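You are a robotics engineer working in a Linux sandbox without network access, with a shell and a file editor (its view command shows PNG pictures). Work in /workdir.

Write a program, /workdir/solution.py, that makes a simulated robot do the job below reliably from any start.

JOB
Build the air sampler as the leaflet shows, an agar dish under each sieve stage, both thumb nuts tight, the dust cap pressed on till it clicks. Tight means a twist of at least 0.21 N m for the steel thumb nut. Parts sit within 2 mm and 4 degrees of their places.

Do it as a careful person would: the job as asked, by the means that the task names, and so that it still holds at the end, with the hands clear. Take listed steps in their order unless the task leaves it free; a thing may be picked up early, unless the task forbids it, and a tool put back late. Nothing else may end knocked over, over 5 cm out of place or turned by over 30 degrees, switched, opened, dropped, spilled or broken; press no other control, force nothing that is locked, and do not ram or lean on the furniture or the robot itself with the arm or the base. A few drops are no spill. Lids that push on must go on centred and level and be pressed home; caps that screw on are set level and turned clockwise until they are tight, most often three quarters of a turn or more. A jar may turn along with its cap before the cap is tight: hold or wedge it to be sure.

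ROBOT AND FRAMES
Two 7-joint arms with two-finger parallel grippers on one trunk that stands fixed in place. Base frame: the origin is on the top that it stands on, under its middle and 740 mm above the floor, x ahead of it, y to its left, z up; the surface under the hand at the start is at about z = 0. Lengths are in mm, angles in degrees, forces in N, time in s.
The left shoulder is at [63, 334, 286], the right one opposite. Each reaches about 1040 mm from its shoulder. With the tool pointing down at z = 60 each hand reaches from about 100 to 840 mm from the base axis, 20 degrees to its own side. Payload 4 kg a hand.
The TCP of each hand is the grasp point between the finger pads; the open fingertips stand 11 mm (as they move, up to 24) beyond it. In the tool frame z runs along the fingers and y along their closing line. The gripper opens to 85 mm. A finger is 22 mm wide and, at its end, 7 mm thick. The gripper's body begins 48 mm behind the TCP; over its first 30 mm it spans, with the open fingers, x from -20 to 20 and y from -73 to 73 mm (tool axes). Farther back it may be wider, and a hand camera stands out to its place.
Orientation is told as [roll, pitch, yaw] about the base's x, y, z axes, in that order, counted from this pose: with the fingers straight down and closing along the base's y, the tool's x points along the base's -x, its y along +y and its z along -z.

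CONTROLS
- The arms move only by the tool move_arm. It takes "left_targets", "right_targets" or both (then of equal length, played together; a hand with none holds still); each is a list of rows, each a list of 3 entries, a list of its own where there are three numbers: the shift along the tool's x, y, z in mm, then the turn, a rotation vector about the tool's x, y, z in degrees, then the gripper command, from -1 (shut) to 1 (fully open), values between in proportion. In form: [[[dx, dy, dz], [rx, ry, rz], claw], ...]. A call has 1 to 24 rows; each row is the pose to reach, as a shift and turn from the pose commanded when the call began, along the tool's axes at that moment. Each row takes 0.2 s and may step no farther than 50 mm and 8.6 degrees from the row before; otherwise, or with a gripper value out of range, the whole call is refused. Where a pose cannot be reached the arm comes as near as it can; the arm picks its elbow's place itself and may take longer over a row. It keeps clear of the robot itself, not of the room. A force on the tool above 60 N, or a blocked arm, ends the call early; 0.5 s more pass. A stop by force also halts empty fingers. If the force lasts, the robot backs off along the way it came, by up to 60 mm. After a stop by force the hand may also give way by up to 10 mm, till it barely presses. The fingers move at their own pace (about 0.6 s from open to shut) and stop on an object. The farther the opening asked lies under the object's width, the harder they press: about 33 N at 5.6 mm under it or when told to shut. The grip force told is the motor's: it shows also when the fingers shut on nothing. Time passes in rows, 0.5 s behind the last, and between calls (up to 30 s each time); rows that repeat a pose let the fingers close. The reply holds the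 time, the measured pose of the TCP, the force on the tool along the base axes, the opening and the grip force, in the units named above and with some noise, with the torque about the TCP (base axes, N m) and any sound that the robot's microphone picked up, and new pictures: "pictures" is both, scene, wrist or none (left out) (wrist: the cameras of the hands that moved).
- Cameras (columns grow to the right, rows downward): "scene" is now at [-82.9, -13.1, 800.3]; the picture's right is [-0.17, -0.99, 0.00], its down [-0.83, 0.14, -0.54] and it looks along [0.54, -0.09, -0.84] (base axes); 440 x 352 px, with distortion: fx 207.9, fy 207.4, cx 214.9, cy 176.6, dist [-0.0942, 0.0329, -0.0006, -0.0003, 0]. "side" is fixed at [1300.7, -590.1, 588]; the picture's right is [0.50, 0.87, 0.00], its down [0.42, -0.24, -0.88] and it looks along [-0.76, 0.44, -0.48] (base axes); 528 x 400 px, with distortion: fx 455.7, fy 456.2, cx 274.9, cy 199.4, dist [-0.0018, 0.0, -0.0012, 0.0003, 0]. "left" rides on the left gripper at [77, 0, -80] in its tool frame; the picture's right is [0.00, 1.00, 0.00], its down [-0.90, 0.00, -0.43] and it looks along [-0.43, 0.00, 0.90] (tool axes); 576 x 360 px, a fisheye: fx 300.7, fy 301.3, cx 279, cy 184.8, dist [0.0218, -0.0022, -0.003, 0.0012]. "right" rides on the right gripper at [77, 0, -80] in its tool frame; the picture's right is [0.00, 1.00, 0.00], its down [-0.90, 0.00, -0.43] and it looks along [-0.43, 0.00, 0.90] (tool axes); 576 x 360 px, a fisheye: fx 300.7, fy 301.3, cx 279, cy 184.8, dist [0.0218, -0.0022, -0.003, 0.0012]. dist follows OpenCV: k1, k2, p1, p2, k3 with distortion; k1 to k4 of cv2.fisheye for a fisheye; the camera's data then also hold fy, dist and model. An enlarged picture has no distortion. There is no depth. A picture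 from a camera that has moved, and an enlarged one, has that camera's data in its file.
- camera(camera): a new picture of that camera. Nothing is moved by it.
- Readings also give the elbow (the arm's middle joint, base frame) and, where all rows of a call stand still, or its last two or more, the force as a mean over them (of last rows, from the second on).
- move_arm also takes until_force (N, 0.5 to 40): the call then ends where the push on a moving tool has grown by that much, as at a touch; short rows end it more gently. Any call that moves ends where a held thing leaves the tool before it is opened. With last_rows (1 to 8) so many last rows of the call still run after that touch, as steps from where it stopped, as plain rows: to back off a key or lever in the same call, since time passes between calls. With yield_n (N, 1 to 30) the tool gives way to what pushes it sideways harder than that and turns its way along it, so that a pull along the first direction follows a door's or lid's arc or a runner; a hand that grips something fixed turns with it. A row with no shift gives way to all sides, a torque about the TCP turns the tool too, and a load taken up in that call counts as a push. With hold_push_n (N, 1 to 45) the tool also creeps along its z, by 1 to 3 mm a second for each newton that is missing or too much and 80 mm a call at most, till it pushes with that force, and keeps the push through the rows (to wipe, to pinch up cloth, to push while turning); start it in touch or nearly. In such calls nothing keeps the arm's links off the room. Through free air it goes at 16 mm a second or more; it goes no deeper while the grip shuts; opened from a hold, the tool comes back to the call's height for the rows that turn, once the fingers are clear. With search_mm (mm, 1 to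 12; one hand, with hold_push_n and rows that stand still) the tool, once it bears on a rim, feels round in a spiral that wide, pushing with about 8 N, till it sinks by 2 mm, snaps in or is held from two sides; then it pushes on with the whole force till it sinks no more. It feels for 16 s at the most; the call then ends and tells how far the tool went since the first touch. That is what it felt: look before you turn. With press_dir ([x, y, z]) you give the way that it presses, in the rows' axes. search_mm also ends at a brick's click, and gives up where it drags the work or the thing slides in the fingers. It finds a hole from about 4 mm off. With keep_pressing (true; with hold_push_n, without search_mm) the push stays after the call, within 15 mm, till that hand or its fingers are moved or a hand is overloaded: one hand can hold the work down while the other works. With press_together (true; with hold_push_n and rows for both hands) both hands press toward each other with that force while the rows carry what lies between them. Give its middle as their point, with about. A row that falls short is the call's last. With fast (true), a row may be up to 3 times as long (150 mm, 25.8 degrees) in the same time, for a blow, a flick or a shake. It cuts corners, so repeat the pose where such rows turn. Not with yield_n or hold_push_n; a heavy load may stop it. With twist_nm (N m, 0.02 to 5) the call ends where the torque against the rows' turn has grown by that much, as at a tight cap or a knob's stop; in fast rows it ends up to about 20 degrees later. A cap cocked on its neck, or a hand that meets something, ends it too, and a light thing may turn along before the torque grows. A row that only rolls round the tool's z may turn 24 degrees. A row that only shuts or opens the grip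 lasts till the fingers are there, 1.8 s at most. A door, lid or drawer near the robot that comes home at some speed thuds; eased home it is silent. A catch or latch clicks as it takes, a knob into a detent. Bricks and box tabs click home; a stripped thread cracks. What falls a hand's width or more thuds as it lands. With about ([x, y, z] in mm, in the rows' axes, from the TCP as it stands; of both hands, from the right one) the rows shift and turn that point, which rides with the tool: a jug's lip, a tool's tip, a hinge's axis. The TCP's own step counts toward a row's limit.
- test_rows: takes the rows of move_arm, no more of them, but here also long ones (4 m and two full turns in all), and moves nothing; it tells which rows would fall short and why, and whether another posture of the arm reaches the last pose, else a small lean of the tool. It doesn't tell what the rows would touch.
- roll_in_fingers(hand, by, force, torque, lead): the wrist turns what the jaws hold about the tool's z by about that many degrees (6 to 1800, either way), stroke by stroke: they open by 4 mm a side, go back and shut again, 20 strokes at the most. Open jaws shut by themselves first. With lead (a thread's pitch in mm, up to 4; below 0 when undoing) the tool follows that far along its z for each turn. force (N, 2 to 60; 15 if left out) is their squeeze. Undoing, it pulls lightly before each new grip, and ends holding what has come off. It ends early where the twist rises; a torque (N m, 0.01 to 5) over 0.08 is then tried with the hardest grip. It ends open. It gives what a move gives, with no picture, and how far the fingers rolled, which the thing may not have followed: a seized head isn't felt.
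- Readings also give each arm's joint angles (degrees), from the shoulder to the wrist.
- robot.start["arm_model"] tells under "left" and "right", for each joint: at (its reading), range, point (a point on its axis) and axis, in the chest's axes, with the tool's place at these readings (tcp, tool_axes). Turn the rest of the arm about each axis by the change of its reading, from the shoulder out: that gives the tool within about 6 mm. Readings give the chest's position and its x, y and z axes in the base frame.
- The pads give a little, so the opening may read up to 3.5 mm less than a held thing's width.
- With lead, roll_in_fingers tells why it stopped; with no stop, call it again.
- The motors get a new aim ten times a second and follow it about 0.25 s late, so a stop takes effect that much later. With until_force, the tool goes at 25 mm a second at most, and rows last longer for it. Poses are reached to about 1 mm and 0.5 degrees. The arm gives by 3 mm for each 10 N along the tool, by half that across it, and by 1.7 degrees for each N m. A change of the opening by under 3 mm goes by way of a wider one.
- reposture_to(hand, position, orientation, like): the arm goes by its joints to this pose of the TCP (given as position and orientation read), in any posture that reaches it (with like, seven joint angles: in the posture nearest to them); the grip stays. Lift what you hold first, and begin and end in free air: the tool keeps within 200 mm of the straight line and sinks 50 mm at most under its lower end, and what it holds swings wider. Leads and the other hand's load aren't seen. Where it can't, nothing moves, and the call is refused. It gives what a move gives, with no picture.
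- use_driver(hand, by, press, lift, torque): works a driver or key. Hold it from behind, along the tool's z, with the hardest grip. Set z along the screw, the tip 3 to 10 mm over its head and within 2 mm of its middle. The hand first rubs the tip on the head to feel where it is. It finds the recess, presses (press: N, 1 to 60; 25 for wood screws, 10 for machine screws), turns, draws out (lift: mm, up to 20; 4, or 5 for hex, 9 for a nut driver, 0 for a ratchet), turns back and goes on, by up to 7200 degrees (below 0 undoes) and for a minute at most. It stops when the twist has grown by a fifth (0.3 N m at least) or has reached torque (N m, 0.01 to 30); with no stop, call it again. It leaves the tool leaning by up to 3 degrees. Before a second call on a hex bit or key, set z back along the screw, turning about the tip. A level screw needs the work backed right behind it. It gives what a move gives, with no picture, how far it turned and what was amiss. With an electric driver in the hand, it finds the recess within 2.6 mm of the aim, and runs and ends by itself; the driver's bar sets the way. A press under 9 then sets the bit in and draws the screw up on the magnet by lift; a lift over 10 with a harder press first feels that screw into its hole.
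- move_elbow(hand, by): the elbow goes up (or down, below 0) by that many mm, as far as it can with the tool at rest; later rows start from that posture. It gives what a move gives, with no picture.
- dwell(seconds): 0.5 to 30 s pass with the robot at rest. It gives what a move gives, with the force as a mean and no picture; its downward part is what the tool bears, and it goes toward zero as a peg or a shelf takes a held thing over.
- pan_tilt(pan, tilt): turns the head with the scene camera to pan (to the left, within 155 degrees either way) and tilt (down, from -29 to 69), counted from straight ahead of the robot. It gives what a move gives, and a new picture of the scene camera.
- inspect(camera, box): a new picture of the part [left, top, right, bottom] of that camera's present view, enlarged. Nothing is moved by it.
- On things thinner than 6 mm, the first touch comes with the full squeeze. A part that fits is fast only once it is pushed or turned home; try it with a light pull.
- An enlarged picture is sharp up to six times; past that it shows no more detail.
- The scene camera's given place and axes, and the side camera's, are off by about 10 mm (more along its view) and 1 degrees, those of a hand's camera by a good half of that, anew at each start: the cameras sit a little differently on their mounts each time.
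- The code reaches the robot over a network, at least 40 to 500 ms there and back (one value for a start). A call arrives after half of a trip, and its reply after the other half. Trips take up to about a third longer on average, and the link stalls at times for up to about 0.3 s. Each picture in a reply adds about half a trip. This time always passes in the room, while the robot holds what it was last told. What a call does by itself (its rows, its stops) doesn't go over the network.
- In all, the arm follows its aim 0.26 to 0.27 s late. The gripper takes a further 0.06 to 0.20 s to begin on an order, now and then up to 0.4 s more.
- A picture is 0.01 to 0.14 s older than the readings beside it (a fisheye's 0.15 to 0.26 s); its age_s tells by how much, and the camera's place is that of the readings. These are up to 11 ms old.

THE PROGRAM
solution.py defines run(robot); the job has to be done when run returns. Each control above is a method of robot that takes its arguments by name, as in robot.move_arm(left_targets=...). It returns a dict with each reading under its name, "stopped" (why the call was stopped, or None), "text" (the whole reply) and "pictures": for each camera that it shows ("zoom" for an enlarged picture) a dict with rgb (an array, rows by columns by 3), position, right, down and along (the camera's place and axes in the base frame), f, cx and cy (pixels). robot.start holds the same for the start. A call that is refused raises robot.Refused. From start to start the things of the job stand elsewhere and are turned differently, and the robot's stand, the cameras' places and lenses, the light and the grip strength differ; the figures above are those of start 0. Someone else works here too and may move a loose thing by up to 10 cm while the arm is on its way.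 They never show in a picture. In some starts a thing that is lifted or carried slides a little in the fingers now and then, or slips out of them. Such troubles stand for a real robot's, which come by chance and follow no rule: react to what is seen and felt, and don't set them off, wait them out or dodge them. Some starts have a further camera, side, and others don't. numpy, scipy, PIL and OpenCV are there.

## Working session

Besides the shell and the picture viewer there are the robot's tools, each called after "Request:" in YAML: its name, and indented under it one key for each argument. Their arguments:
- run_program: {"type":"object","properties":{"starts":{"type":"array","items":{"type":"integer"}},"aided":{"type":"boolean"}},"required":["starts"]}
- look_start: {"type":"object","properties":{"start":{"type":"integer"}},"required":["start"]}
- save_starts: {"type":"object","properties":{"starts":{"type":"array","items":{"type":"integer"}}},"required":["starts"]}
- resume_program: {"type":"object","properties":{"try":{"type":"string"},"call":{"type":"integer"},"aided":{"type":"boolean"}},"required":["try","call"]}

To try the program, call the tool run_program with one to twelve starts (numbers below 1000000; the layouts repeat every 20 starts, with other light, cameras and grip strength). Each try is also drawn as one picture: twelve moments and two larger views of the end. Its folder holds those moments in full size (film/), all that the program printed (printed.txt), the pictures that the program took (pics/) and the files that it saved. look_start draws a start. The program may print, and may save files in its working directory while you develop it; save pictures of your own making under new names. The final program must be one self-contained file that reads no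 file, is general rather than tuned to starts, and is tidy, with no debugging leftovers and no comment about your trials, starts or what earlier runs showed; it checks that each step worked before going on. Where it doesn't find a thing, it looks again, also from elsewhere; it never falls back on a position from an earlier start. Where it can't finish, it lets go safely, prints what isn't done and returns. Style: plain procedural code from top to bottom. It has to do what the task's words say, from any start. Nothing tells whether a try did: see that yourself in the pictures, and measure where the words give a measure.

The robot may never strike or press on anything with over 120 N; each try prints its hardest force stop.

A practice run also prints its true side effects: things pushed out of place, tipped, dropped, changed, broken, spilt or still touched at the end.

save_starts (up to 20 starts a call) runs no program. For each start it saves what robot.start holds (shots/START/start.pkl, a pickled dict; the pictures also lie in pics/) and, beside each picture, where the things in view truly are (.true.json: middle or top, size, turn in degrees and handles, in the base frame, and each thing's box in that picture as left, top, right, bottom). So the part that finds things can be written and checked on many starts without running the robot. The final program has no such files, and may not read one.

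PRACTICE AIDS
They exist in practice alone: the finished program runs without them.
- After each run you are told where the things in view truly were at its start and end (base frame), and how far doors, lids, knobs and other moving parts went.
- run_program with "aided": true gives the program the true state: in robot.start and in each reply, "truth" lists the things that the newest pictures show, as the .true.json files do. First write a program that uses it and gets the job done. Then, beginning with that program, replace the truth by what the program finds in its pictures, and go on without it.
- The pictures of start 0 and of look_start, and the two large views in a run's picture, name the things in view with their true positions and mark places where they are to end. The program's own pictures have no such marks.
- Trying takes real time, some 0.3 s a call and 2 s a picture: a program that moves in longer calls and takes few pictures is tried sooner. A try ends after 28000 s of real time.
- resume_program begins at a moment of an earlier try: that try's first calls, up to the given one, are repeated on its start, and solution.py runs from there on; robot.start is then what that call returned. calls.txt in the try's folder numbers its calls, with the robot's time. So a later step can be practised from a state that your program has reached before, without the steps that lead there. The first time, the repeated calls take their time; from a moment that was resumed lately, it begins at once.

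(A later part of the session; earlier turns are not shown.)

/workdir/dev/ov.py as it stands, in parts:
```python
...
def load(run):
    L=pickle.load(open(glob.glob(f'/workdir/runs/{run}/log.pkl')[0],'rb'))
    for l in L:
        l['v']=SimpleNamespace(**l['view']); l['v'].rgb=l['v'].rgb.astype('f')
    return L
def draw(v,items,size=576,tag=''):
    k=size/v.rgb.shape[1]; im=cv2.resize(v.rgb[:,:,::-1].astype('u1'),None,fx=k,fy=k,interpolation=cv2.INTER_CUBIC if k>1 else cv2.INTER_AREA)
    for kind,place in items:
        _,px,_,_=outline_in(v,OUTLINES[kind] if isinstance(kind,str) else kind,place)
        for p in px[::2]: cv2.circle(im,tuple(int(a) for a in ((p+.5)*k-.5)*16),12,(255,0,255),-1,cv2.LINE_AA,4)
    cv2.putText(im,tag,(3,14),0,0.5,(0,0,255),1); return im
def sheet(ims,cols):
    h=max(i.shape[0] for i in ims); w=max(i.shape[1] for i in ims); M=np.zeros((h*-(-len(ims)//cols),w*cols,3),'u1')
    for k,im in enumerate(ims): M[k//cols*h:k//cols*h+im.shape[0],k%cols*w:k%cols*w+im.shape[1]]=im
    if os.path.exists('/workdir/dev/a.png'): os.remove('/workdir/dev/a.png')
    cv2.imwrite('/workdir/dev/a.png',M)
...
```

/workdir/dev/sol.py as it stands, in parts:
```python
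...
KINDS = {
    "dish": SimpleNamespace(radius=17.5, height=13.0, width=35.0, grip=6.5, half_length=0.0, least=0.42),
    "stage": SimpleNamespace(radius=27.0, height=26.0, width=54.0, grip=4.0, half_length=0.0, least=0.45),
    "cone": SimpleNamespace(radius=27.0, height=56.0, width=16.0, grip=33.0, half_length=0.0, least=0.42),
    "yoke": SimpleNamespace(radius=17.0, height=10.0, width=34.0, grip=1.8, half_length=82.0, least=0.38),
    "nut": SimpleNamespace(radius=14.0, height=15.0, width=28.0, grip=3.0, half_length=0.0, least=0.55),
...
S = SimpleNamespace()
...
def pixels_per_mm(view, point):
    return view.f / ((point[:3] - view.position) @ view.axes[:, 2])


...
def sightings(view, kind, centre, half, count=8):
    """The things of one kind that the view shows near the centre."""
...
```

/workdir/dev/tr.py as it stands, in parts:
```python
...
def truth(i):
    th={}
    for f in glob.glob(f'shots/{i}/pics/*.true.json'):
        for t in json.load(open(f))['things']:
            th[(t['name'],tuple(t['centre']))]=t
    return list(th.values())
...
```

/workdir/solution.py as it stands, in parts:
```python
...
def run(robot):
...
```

```bash
cd /workdir/dev; cat build.sh hooks.py t_1.py ov.py e_det.py tr.py; ls ../runs
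```

```text
#!/bin/bash
cd /workdir; cat dev/src/*.py > dev/sol.py; cat dev/sol.py ${1:+dev/hooks.py dev/$1} > solution.py; python3 -m py_compile solution.py && wc -l dev/sol.py; python3 -m pyflakes dev/sol.py 2>/dev/null


# ---- development hooks
import pickle,time,traceback,functools,os
np.set_printoptions(suppress=True,linewidth=220,precision=2)
LOG=[]; DEPTH=[0]
class Spy:
    def __init__(s,r): s.r=r; s.start=r.start; s.Refused=r.Refused; s.n=0; s.truth=[]
    def __getattr__(s,k):
        f=getattr(s.r,k)
        def g(**a):
            o=f(**a); s.n+=1
            if o.get('truth'): s.truth=o['truth']
            if k in('roll_in_fingers','move_elbow','dwell') or o.get('stopped') or any(x in a for x in('until_force','hold_push_n','twist_nm')) or 'sound' in o.get('text','').lower():
                h=a.get('hand') or ('left' if 'left_targets' in a else 'right')
                extra={x:y for x,y in o.items() if not x.startswith(('left_','right_','chest','head')) and x not in('pictures','text','truth','time_s','stopped')}
                print(f"   #{s.n} t{o.get('time_s')} {k}",{x:y for x,y in a.items() if 'targets' not in x},'stop:',o.get('stopped'),'p',o.get(h+'_position'),'F',o.get(h+'_contact_force'),'T',o.get(h+'_torque'),'w',o.get(h+'_gripper_width'),extra or '')
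                if k=='roll_in_fingers': print('      TEXT',o['text'][:400].replace('\n',' | '))
            return o
        return g
def true_near(kind,p):
    T=[t for t in S.robot.truth if kind in t['name']]
    if not T: return None
    t=min(T,key=lambda t:np.linalg.norm(np.array(t['centre'])-p[:3])); return np.r_[np.array(t['centre'])-[0,0,KINDS[kind].height/2]-p[:3],wrap(2*(t['yaw']-p[3]))/2 if kind=='yoke' else 0]
def hook(name,after):
    f=globals()[name]
    @functools.wraps(f)
    def g(*a,**k):
        o=f(*a,**k); after(o,*a,**k); return o
    globals()[name]=g
def say(*a): print(f"#{S.robot.n} t{S.reading['time_s']:.0f}",*a)
def _zoom(o,hand,target,radius):
    o.n=S.robot.n; LAST[0]=o
    LOG.append(dict(n=o.n,view={k:(v.astype('u1') if k=='rgb' else v) for k,v in vars(o).items()},target=np.array(target),radius=radius,mount=S.mount[hand].copy(),base=None if S.base is None else S.base.copy(),why=traceback.extract_stack()[-3].name,truth=S.robot.truth))
LAST=[None]
hook('zoom',_zoom)
hook('find_leaflet',lambda o:say('leaflet',S.leaflet[[0,1,3]]))
hook('look_closer_at_leaflet',lambda o,h:say('leaflet',S.leaflet[[0,1,3]]))
hook('find_base',lambda o:say('base',S.base[:4]))
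hook('calibrate',lambda o,h:say('calib',h,len(S.calibration[h]),S.mount[h],S.base[:4]))
hook('calibrate_close_up',lambda o,h:say('calib2',h,len(S.calibration[h]),S.mount[h],S.base[:4]))
hook('take_stock',lambda o,h,c,r:say('stock',h,c[:2].round(),r,len(S.parts),'missing',missing() if r>130 else ''))
hook('approach',lambda o,p:say('APPROACH',p.name,o.hand,o.pose.round(),'open',round(o.opening),'skew',o.skew,'merit',round(o.merit,1)))
def _loc(o,h,p,r):
    LOG[-1].update(kind=p.kind,place=p.place.copy(),ok=o); say('locate',p.name,o,p.place[:4],'sup',round(support(LAST[0],p.kind,p.place),2),'true-',true_near(p.kind,p.place))
hook('locate',_loc)
def _load(o,h):
    hd=S.held[h]; pl=held_place(h); LOG[-1].update(kind=hd.part.kind,place=pl); say('load',hd.origin,'up',np.degrees(hd.axes[:2,2]),'sup',round(support(LAST[0],hd.part.kind,pl),2),'true-',true_near(hd.part.kind,pl))
hook('look_at_load',_load)
hook('pick_up',lambda o,p:say('picked',S.held[o].origin,'w',S.reading[o+'_gripper_width'],'f',S.reading[o+'_gripper_force']))
hook('settle',lambda o,h,p:say('settle err',np.r_[(measured_pose(h)-p)[:3],wrap((measured_pose(h)-p)[3:])]))
hook('lower_onto',lambda o,h,seat,*a:say('lowered',round(o,2),'off',(held_place(h)[:2]-seat[:2]),'seat',seat))
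def dump():
    pickle.dump(LOG,open('log.pkl','wb')); print('cpu',round(time.process_time()),' '*2000)
def run(robot):
    try:
        begin(Spy(robot)); prepare()
        for name in STEPS[:12]:
            fetch_and_fit(name)
    except Exception: traceback.print_exc(file=__import__('sys').stdout)
    dump()
import sys,os,pickle,time,glob; os.chdir('/workdir'); sys.path[:0]=['/workdir/dev']
from sol import *
import sol
np.set_printoptions(suppress=True,linewidth=200,precision=2)
S.mount={c:np.zeros(7) for c in('left','right','scene')}
def load(run):
    L=pickle.load(open(glob.glob(f'/workdir/runs/{run}/log.pkl')[0],'rb'))
    for l in L:
        l['v']=SimpleNamespace(**l['view']); l['v'].rgb=l['v'].rgb.astype('f')
    return L
def draw(v,items,size=576,tag=''):
    k=size/v.rgb.shape[1]; im=cv2.resize(v.rgb[:,:,::-1].astype('u1'),None,fx=k,fy=k,interpolation=cv2.INTER_CUBIC if k>1 else cv2.INTER_AREA)
    for kind,place in items:
        _,px,_,_=outline_in(v,OUTLINES[kind] if isinstance(kind,str) else kind,place)
        for p in px[::2]: cv2.circle(im,tuple(int(a) for a in ((p+.5)*k-.5)*16),12,(255,0,255),-1,cv2.LINE_AA,4)
    cv2.putText(im,tag,(3,14),0,0.5,(0,0,255),1); return im
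def sheet(ims,cols):
    h=max(i.shape[0] for i in ims); w=max(i.shape[1] for i in ims); M=np.zeros((h*-(-len(ims)//cols),w*cols,3),'u1')
    for k,im in enumerate(ims): M[k//cols*h:k//cols*h+im.shape[0],k%cols*w:k%cols*w+im.shape[1]]=im
    if os.path.exists('/workdir/dev/a.png'): os.remove('/workdir/dev/a.png')
    cv2.imwrite('/workdir/dev/a.png',M)
def old_views(run='004_start0'):
    V={}
    for l in pickle.load(open(f'/workdir/runs/{run}/log.pkl','rb')):
        k=l.get('pic')
        if k is None: continue
        u,_,w=np.linalg.svd(np.array([k['right'],k['down'],k['along']]).T)
        V[l['tag']]=SimpleNamespace(camera='right',rgb=np.asarray(k['rgb']).astype('f'),f=k['f'],position=np.array(k['position']),axes=u@w,middle=np.array([k['cx'],k['cy']]),tool=l['pose'],opening=85.)
    return V
if os.path.exists('/workdir/dev/a.png'): os.remove('/workdir/dev/a.png')
from tr import truth
def centre_on(v,z):
    d=v.axes@np.r_[(np.array(v.rgb.shape[1::-1])/2-v.middle)/v.f,1]; return v.position+d*(z-v.position[2])/d[2]
import sys,os,pickle,time,glob; os.chdir('/workdir'); sys.path[:0]=['/workdir/dev']
from sol import *; from tr import truth
np.set_printoptions(suppress=True,linewidth=200,precision=2)
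S.mount={c:np.zeros(7) for c in('left','right','scene')}
def short(n): return n.split()[0] if 'sieve' in n else n.split()[-1]
import collections; R=collections.defaultdict(list)
for d in sorted(glob.glob('runs/007_*')):
    i=int(d.split('start')[1]); T=truth(i%20); t=time.time()
    for k,v in enumerate(pickle.load(open(d+'/views.pkl','rb'))):
        if v.target is None: continue
        v.rgb=v.rgb.astype('f'); got=set()
        for kind in RINGS:
            for s in sightings(v,kind,v.target,280):
                near=min(T,key=lambda t:np.hypot(*(np.array(t['centre'][:2])-s.place[:2]))); e=np.hypot(*(np.array(near['centre'][:2])-s.place[:2]))
                ok=e<28 and short(near['name'])==s.name
                if ok: got.add(id(near))
                R[kind,ok].append((round(float(s.score),2),i,k,short(near['name']) if e<28 else tuple(int(a) for a in s.place[:2])))
        for t_ in T:
            if id(t_) not in got and 'leaflet' not in t_['name'] and inside(v,project(v,np.array(t_['centre'],float)),50): print('miss',i,k,t_['name'],project(v,np.array(t_['centre'],float)).round())
    print(i,round(time.time()-t,1))
for kind in RINGS:
    print(kind,'true',len(R[kind,True]),np.median([r[0] for r in R[kind,True]] or [0]),[r[:3] for r in sorted(R[kind,True],key=lambda r:r[0])[:6]]); print('   false',len(R[kind,False]),sorted(R[kind,False],key=lambda r:-r[0])[:(22 if kind=='base' else 9)])
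import pickle,json,glob,numpy as np
def truth(i):
    th={}
    for f in glob.glob(f'shots/{i}/pics/*.true.json'):
        for t in json.load(open(f))['things']:
            th[(t['name'],tuple(t['centre']))]=t
    return list(th.values())
if __name__=='__main__':
  for i in range(20):
    s=pickle.load(open(f'shots/{i}/start.pkl','rb'))
    T=truth(i)
    print(i,len(T),'L',s['left_position'],s['left_orientation'],'R',s['right_position'],s['right_orientation'],s['head pan, tilt'], 'sh',s['arm_model']['left']['point'][0],s['arm_model']['right']['point'][0], s['chest position'])
    print('   ','; '.join(f"{t['name'].split()[0] if 'sieve' in t['name'] else t['name'].split()[-1]} {int(t['centre'][0])},{int(t['centre'][1])}"+(f" y{int(t['yaw'])}" if t['name'].split()[-1] in('yoke','leaflet') else '') for t in sorted(T,key=lambda t:t['name'])))
002_start0
003_start0
004_start0
005_start0
005_start18
005_start4
006_start18
007_start1
007_start13
007_start15
007_start16
007_start18
007_start5
007_start7
007_start9
008_start0
009_start0
009_start15
010_start0
```

```bash
cd /workdir; cat > dev/tmp/show1.py <<'E'
import sys; sys.path.insert(0,'/workdir/dev')
from ov import *
L=load('009_start0')
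for i,l in enumerate(L): print(i,l['n'],l['why'],l.get('kind'),l['v'].rgb.shape,round(pixels_per_mm(l['v'],l['target']),1))
ims=[]
for i,l in enumerate(L):
    if l['why'] in('calibrate_close_up','locate','look_at_load'):
        S.mount['right']=l['mount']
        ims.append(draw(l['v'],[],400,f"{i} {l['why']}"))
sheet(ims[:20],5)
E
python3 dev/tmp/show1.py
```

```text
0 6 find_base None (576, 576, 3) 0.8
1 9 calibrate None (576, 576, 3) 2.0
2 11 calibrate None (576, 576, 3) 1.9
3 13 calibrate None (576, 576, 3) 2.0
4 15 calibrate None (576, 576, 3) 2.0
5 18 calibrate None (576, 576, 3) 2.0
6 20 calibrate None (576, 576, 3) 2.0
7 23 calibrate_close_up None (576, 576, 3) 6.5
8 26 calibrate_close_up None (576, 576, 3) 6.5
9 28 calibrate_close_up None (576, 576, 3) 6.5
10 30 look_closer_at_leaflet None (576, 576, 3) 1.0
11 32 take_stock None (576, 576, 3) 0.9
12 34 take_stock None (576, 576, 3) 0.9
13 36 take_stock None (576, 576, 3) 0.9
14 38 take_stock None (576, 576, 3) 0.9
15 40 take_stock None (576, 576, 3) 0.9
16 42 take_stock None (576, 576, 3) 0.9
17 45 take_stock None (576, 576, 3) 0.9
18 48 take_stock None (576, 576, 3) 2.1
19 50 locate dish (576, 576, 3) 8.9
20 58 look_at_load dish (576, 576, 3) 8.6
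21 64 take_stock None (576, 576, 3) 2.0
22 66 locate dish (576, 576, 3) 9.0
23 74 look_at_load dish (576, 576, 3) 8.6
24 79 look_at_load dish (576, 576, 3) 8.6
25 85 look_at_load dish (576, 576, 3) 8.7
26 92 locate dish (576, 576, 3) 9.0
27 94 take_stock None (576, 576, 3) 2.1
28 96 locate stage (576, 576, 3) 6.7
29 104 look_at_load stage (576, 576, 3) 6.5
30 111 locate stage (576, 576, 3) 6.7
31 113 take_stock None (576, 576, 3) 2.0
32 115 locate dish (576, 576, 3) 9.0
33 123 look_at_load dish (576, 576, 3) 8.7
34 130 locate dish (576, 576, 3) 8.9
```

View /workdir/dev/a.png

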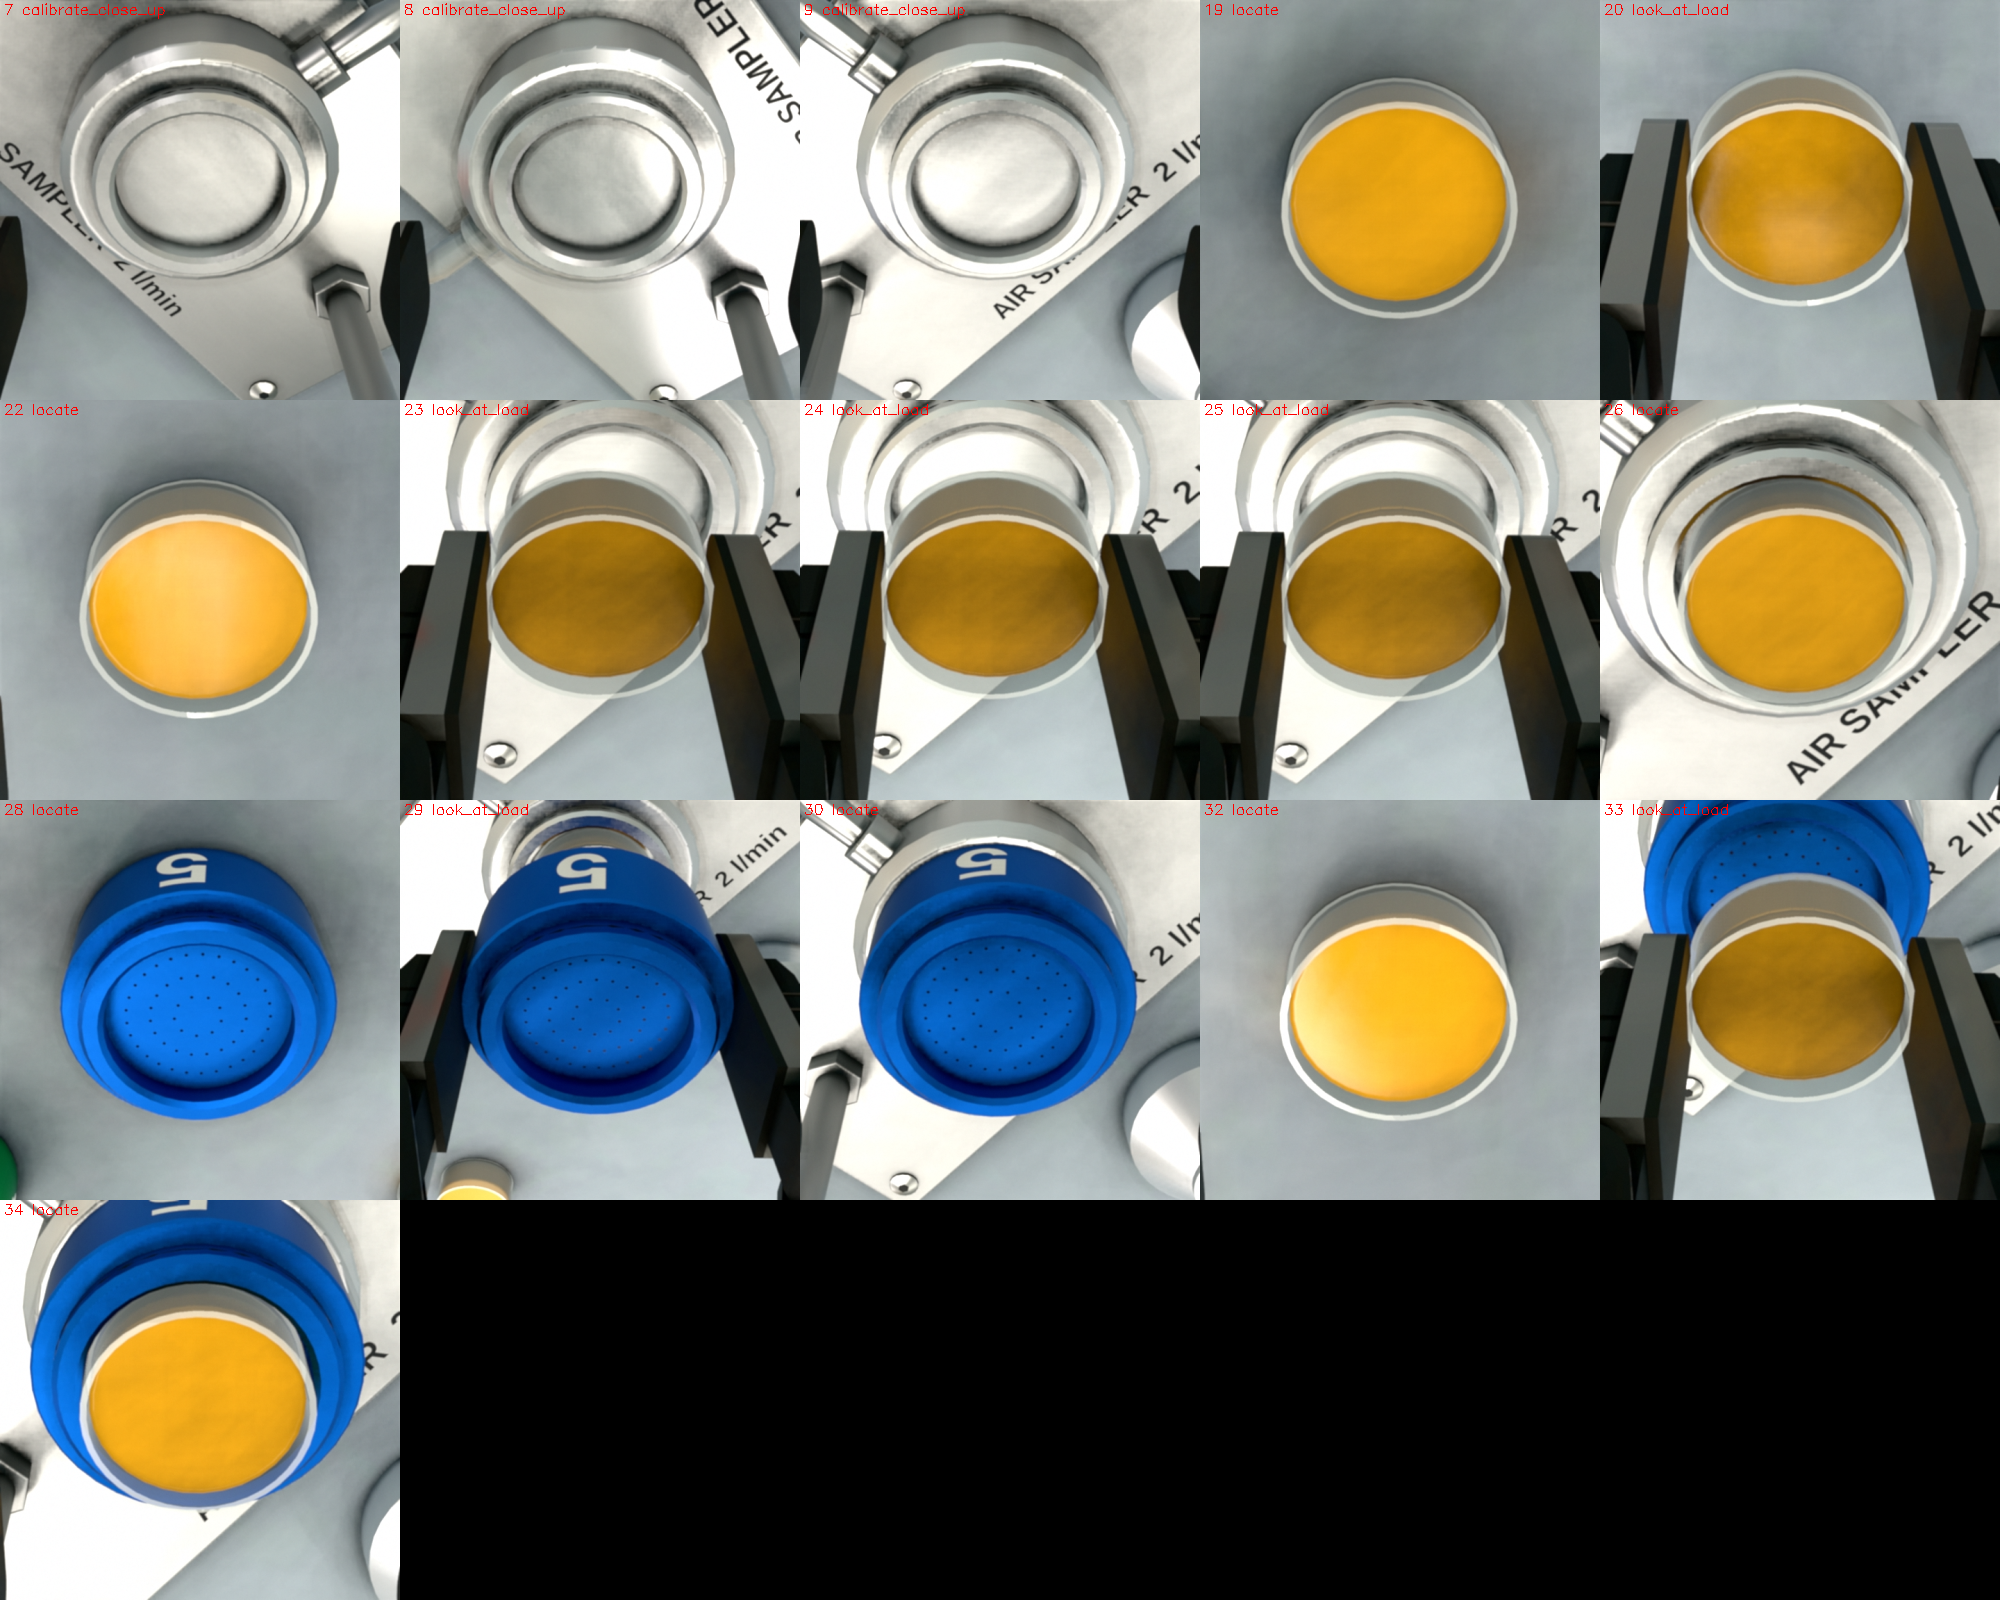

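```bash
cd /workdir; cut -c1-170 runs/009_start0/printed.txt | head -24; cat > dev/tmp/show2.py <<'E'
import sys; sys.path.insert(0,'/workdir/dev')
from ov import *
ims=[]
for run in('009_start0','009_start15'):
  L=load(run); T=truth(int(run.split('start')[1]))
  for i,l in enumerate(L):
    if l['why']=='take_stock' and l['radius']>200:
        S.mount['right']=l['mount']; v=l['v']
        ss=[s for k in KINDS for s in sightings(v,k,l['target'],290,3 if k=='yoke' else 7) if s.score>KINDS[k].least]
        bad=[s for s in ss if min(np.hypot(*(np.array(t['centre'][:2])-s.place[:2])) for t in T)>30]
        print(run,i,v.camera,l['target'],[(s.name,s.place[:2].round(),round(s.score,2)) for s in bad])
        ims.append(draw(v,[(s.kind,s.place) for s in bad],480,f"{i}"))
sheet(ims[:12],4)
E
python3 dev/tmp/show2.py
```

```text
#4 t17 leaflet [408.   36.   12.5]
#6 t22 base [ 554.54 -199.27    0.     -0.23]
   #17 t52.5 move_elbow {'hand': 'right', 'by': 24.836706233848986} stop: None p [487.0, -316.0, 268.2] F [-0.1, -0.3, 0.0] T [0.02, 0.0, 0.0] w 85.4 
#20 t58 calib right 6 [-5.83 -1.83  4.06  0.24 -0.52 -0.84  0.15] [ 549.89 -185.85   -0.38    0.1 ]
   #22 t65.2 move_elbow {'hand': 'right', 'by': 24.632815154370405} stop: None p [550.6, -185.8, 71.8] F [-0.1, 0.0, -0.8] T [0.0, 0.01, -0.04] w 66.4 
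#28 t81 calib2 right 9 [-6.21 -2.71  6.37  0.11 -0.47 -0.8  -0.42] [ 549.94 -185.83   -0.34    0.08]
#30 t87 leaflet [426.   30.   12.5]
#32 t92 stock right [680. -90.] 290 9 missing ['blue', 'dish', 'green', 'orange', 'yellow']
#34 t100 stock right [360. -90.] 290 14 missing ['orange']
#36 t107 stock right [ 680. -400.] 290 14 missing ['orange']
#38 t114 stock right [ 360. -400.] 290 14 missing ['orange']
#40 t124 stock right [980. -90.] 290 16 missing ['orange']
#42 t132 stock right [ 980. -400.] 290 20 missing ['orange']
#45 t143 stock right [ 40. -90.] 290 20 missing []
#47 t155 APPROACH dish right [ 704. -191.   31.   40.    8.] open 51 skew 0 merit 30.1
#48 t155 stock right [ 704. -191.] 125 20 missing 
#50 t160 locate dish True [ 703.94 -191.14    0.      0.  ] sup 0.9 true- [0.06 1.14 0.5  0.  ]
#53 t166 settle err [ 0.22 -0.19 -0.12 -0.4   0.  ]
   #54 t167.7 move_arm {'until_force': 7.0} stop: None p [704.8, -191.3, 29.5] F [-0.1, -0.3, -0.1] T [0.0, -0.01, -0.01] w 51.4 {"right joints allow a turn about the too
#56 t172 picked [-4.46  0.   29.67] w 34.4 f 32.6
#58 t178 load [-4.39  0.86 29.39] up [8.32 0.1 ] sup 0.86 true- [0.2  0.29 0.22 0.  ]
   #60 t182.1 move_arm {'until_force': 3.0} stop: stopped in row 10 (right hand): the force on the tool changed by as much as was asked; the commanded pose now lies on th
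#63 t188 APPROACH dish right [ 475. -351.   30.    0.    0.] open 51 skew 0 merit 40.8
#64 t188 stock right [ 475. -351.] 125 20 missing 
009_start0 11 right [680. -90.   0.] []
009_start0 12 right [360. -90.   0.] [('dish', array([207., 113.]), np.float64(0.43))]
009_start0 13 right [ 680. -400.    0.] []
009_start0 14 right [ 360. -400.    0.] []
009_start0 15 right [980. -90.   0.] [('yoke', array([813.,  12.]), np.float64(0.4))]
009_start0 16 right [ 980. -400.    0.] [('yoke', array([1159., -160.]), np.float64(0.41)), ('yoke', array([1159., -147.]), np.float64(0.41)), ('yoke', array([1159., -188.]), np.float64(0.38))]
009_start0 17 right [ 40. -90.   0.] []
009_start15 11 right [360. -90.   0.] []
009_start15 12 right [ 360. -400.    0.] []
009_start15 13 right [680. -90.   0.] []
009_start15 14 right [ 680. -400.    0.] []
009_start15 15 right [ 40. -90.   0.] [('blue', array([-120.,   32.]), np.float64(0.47))]
```

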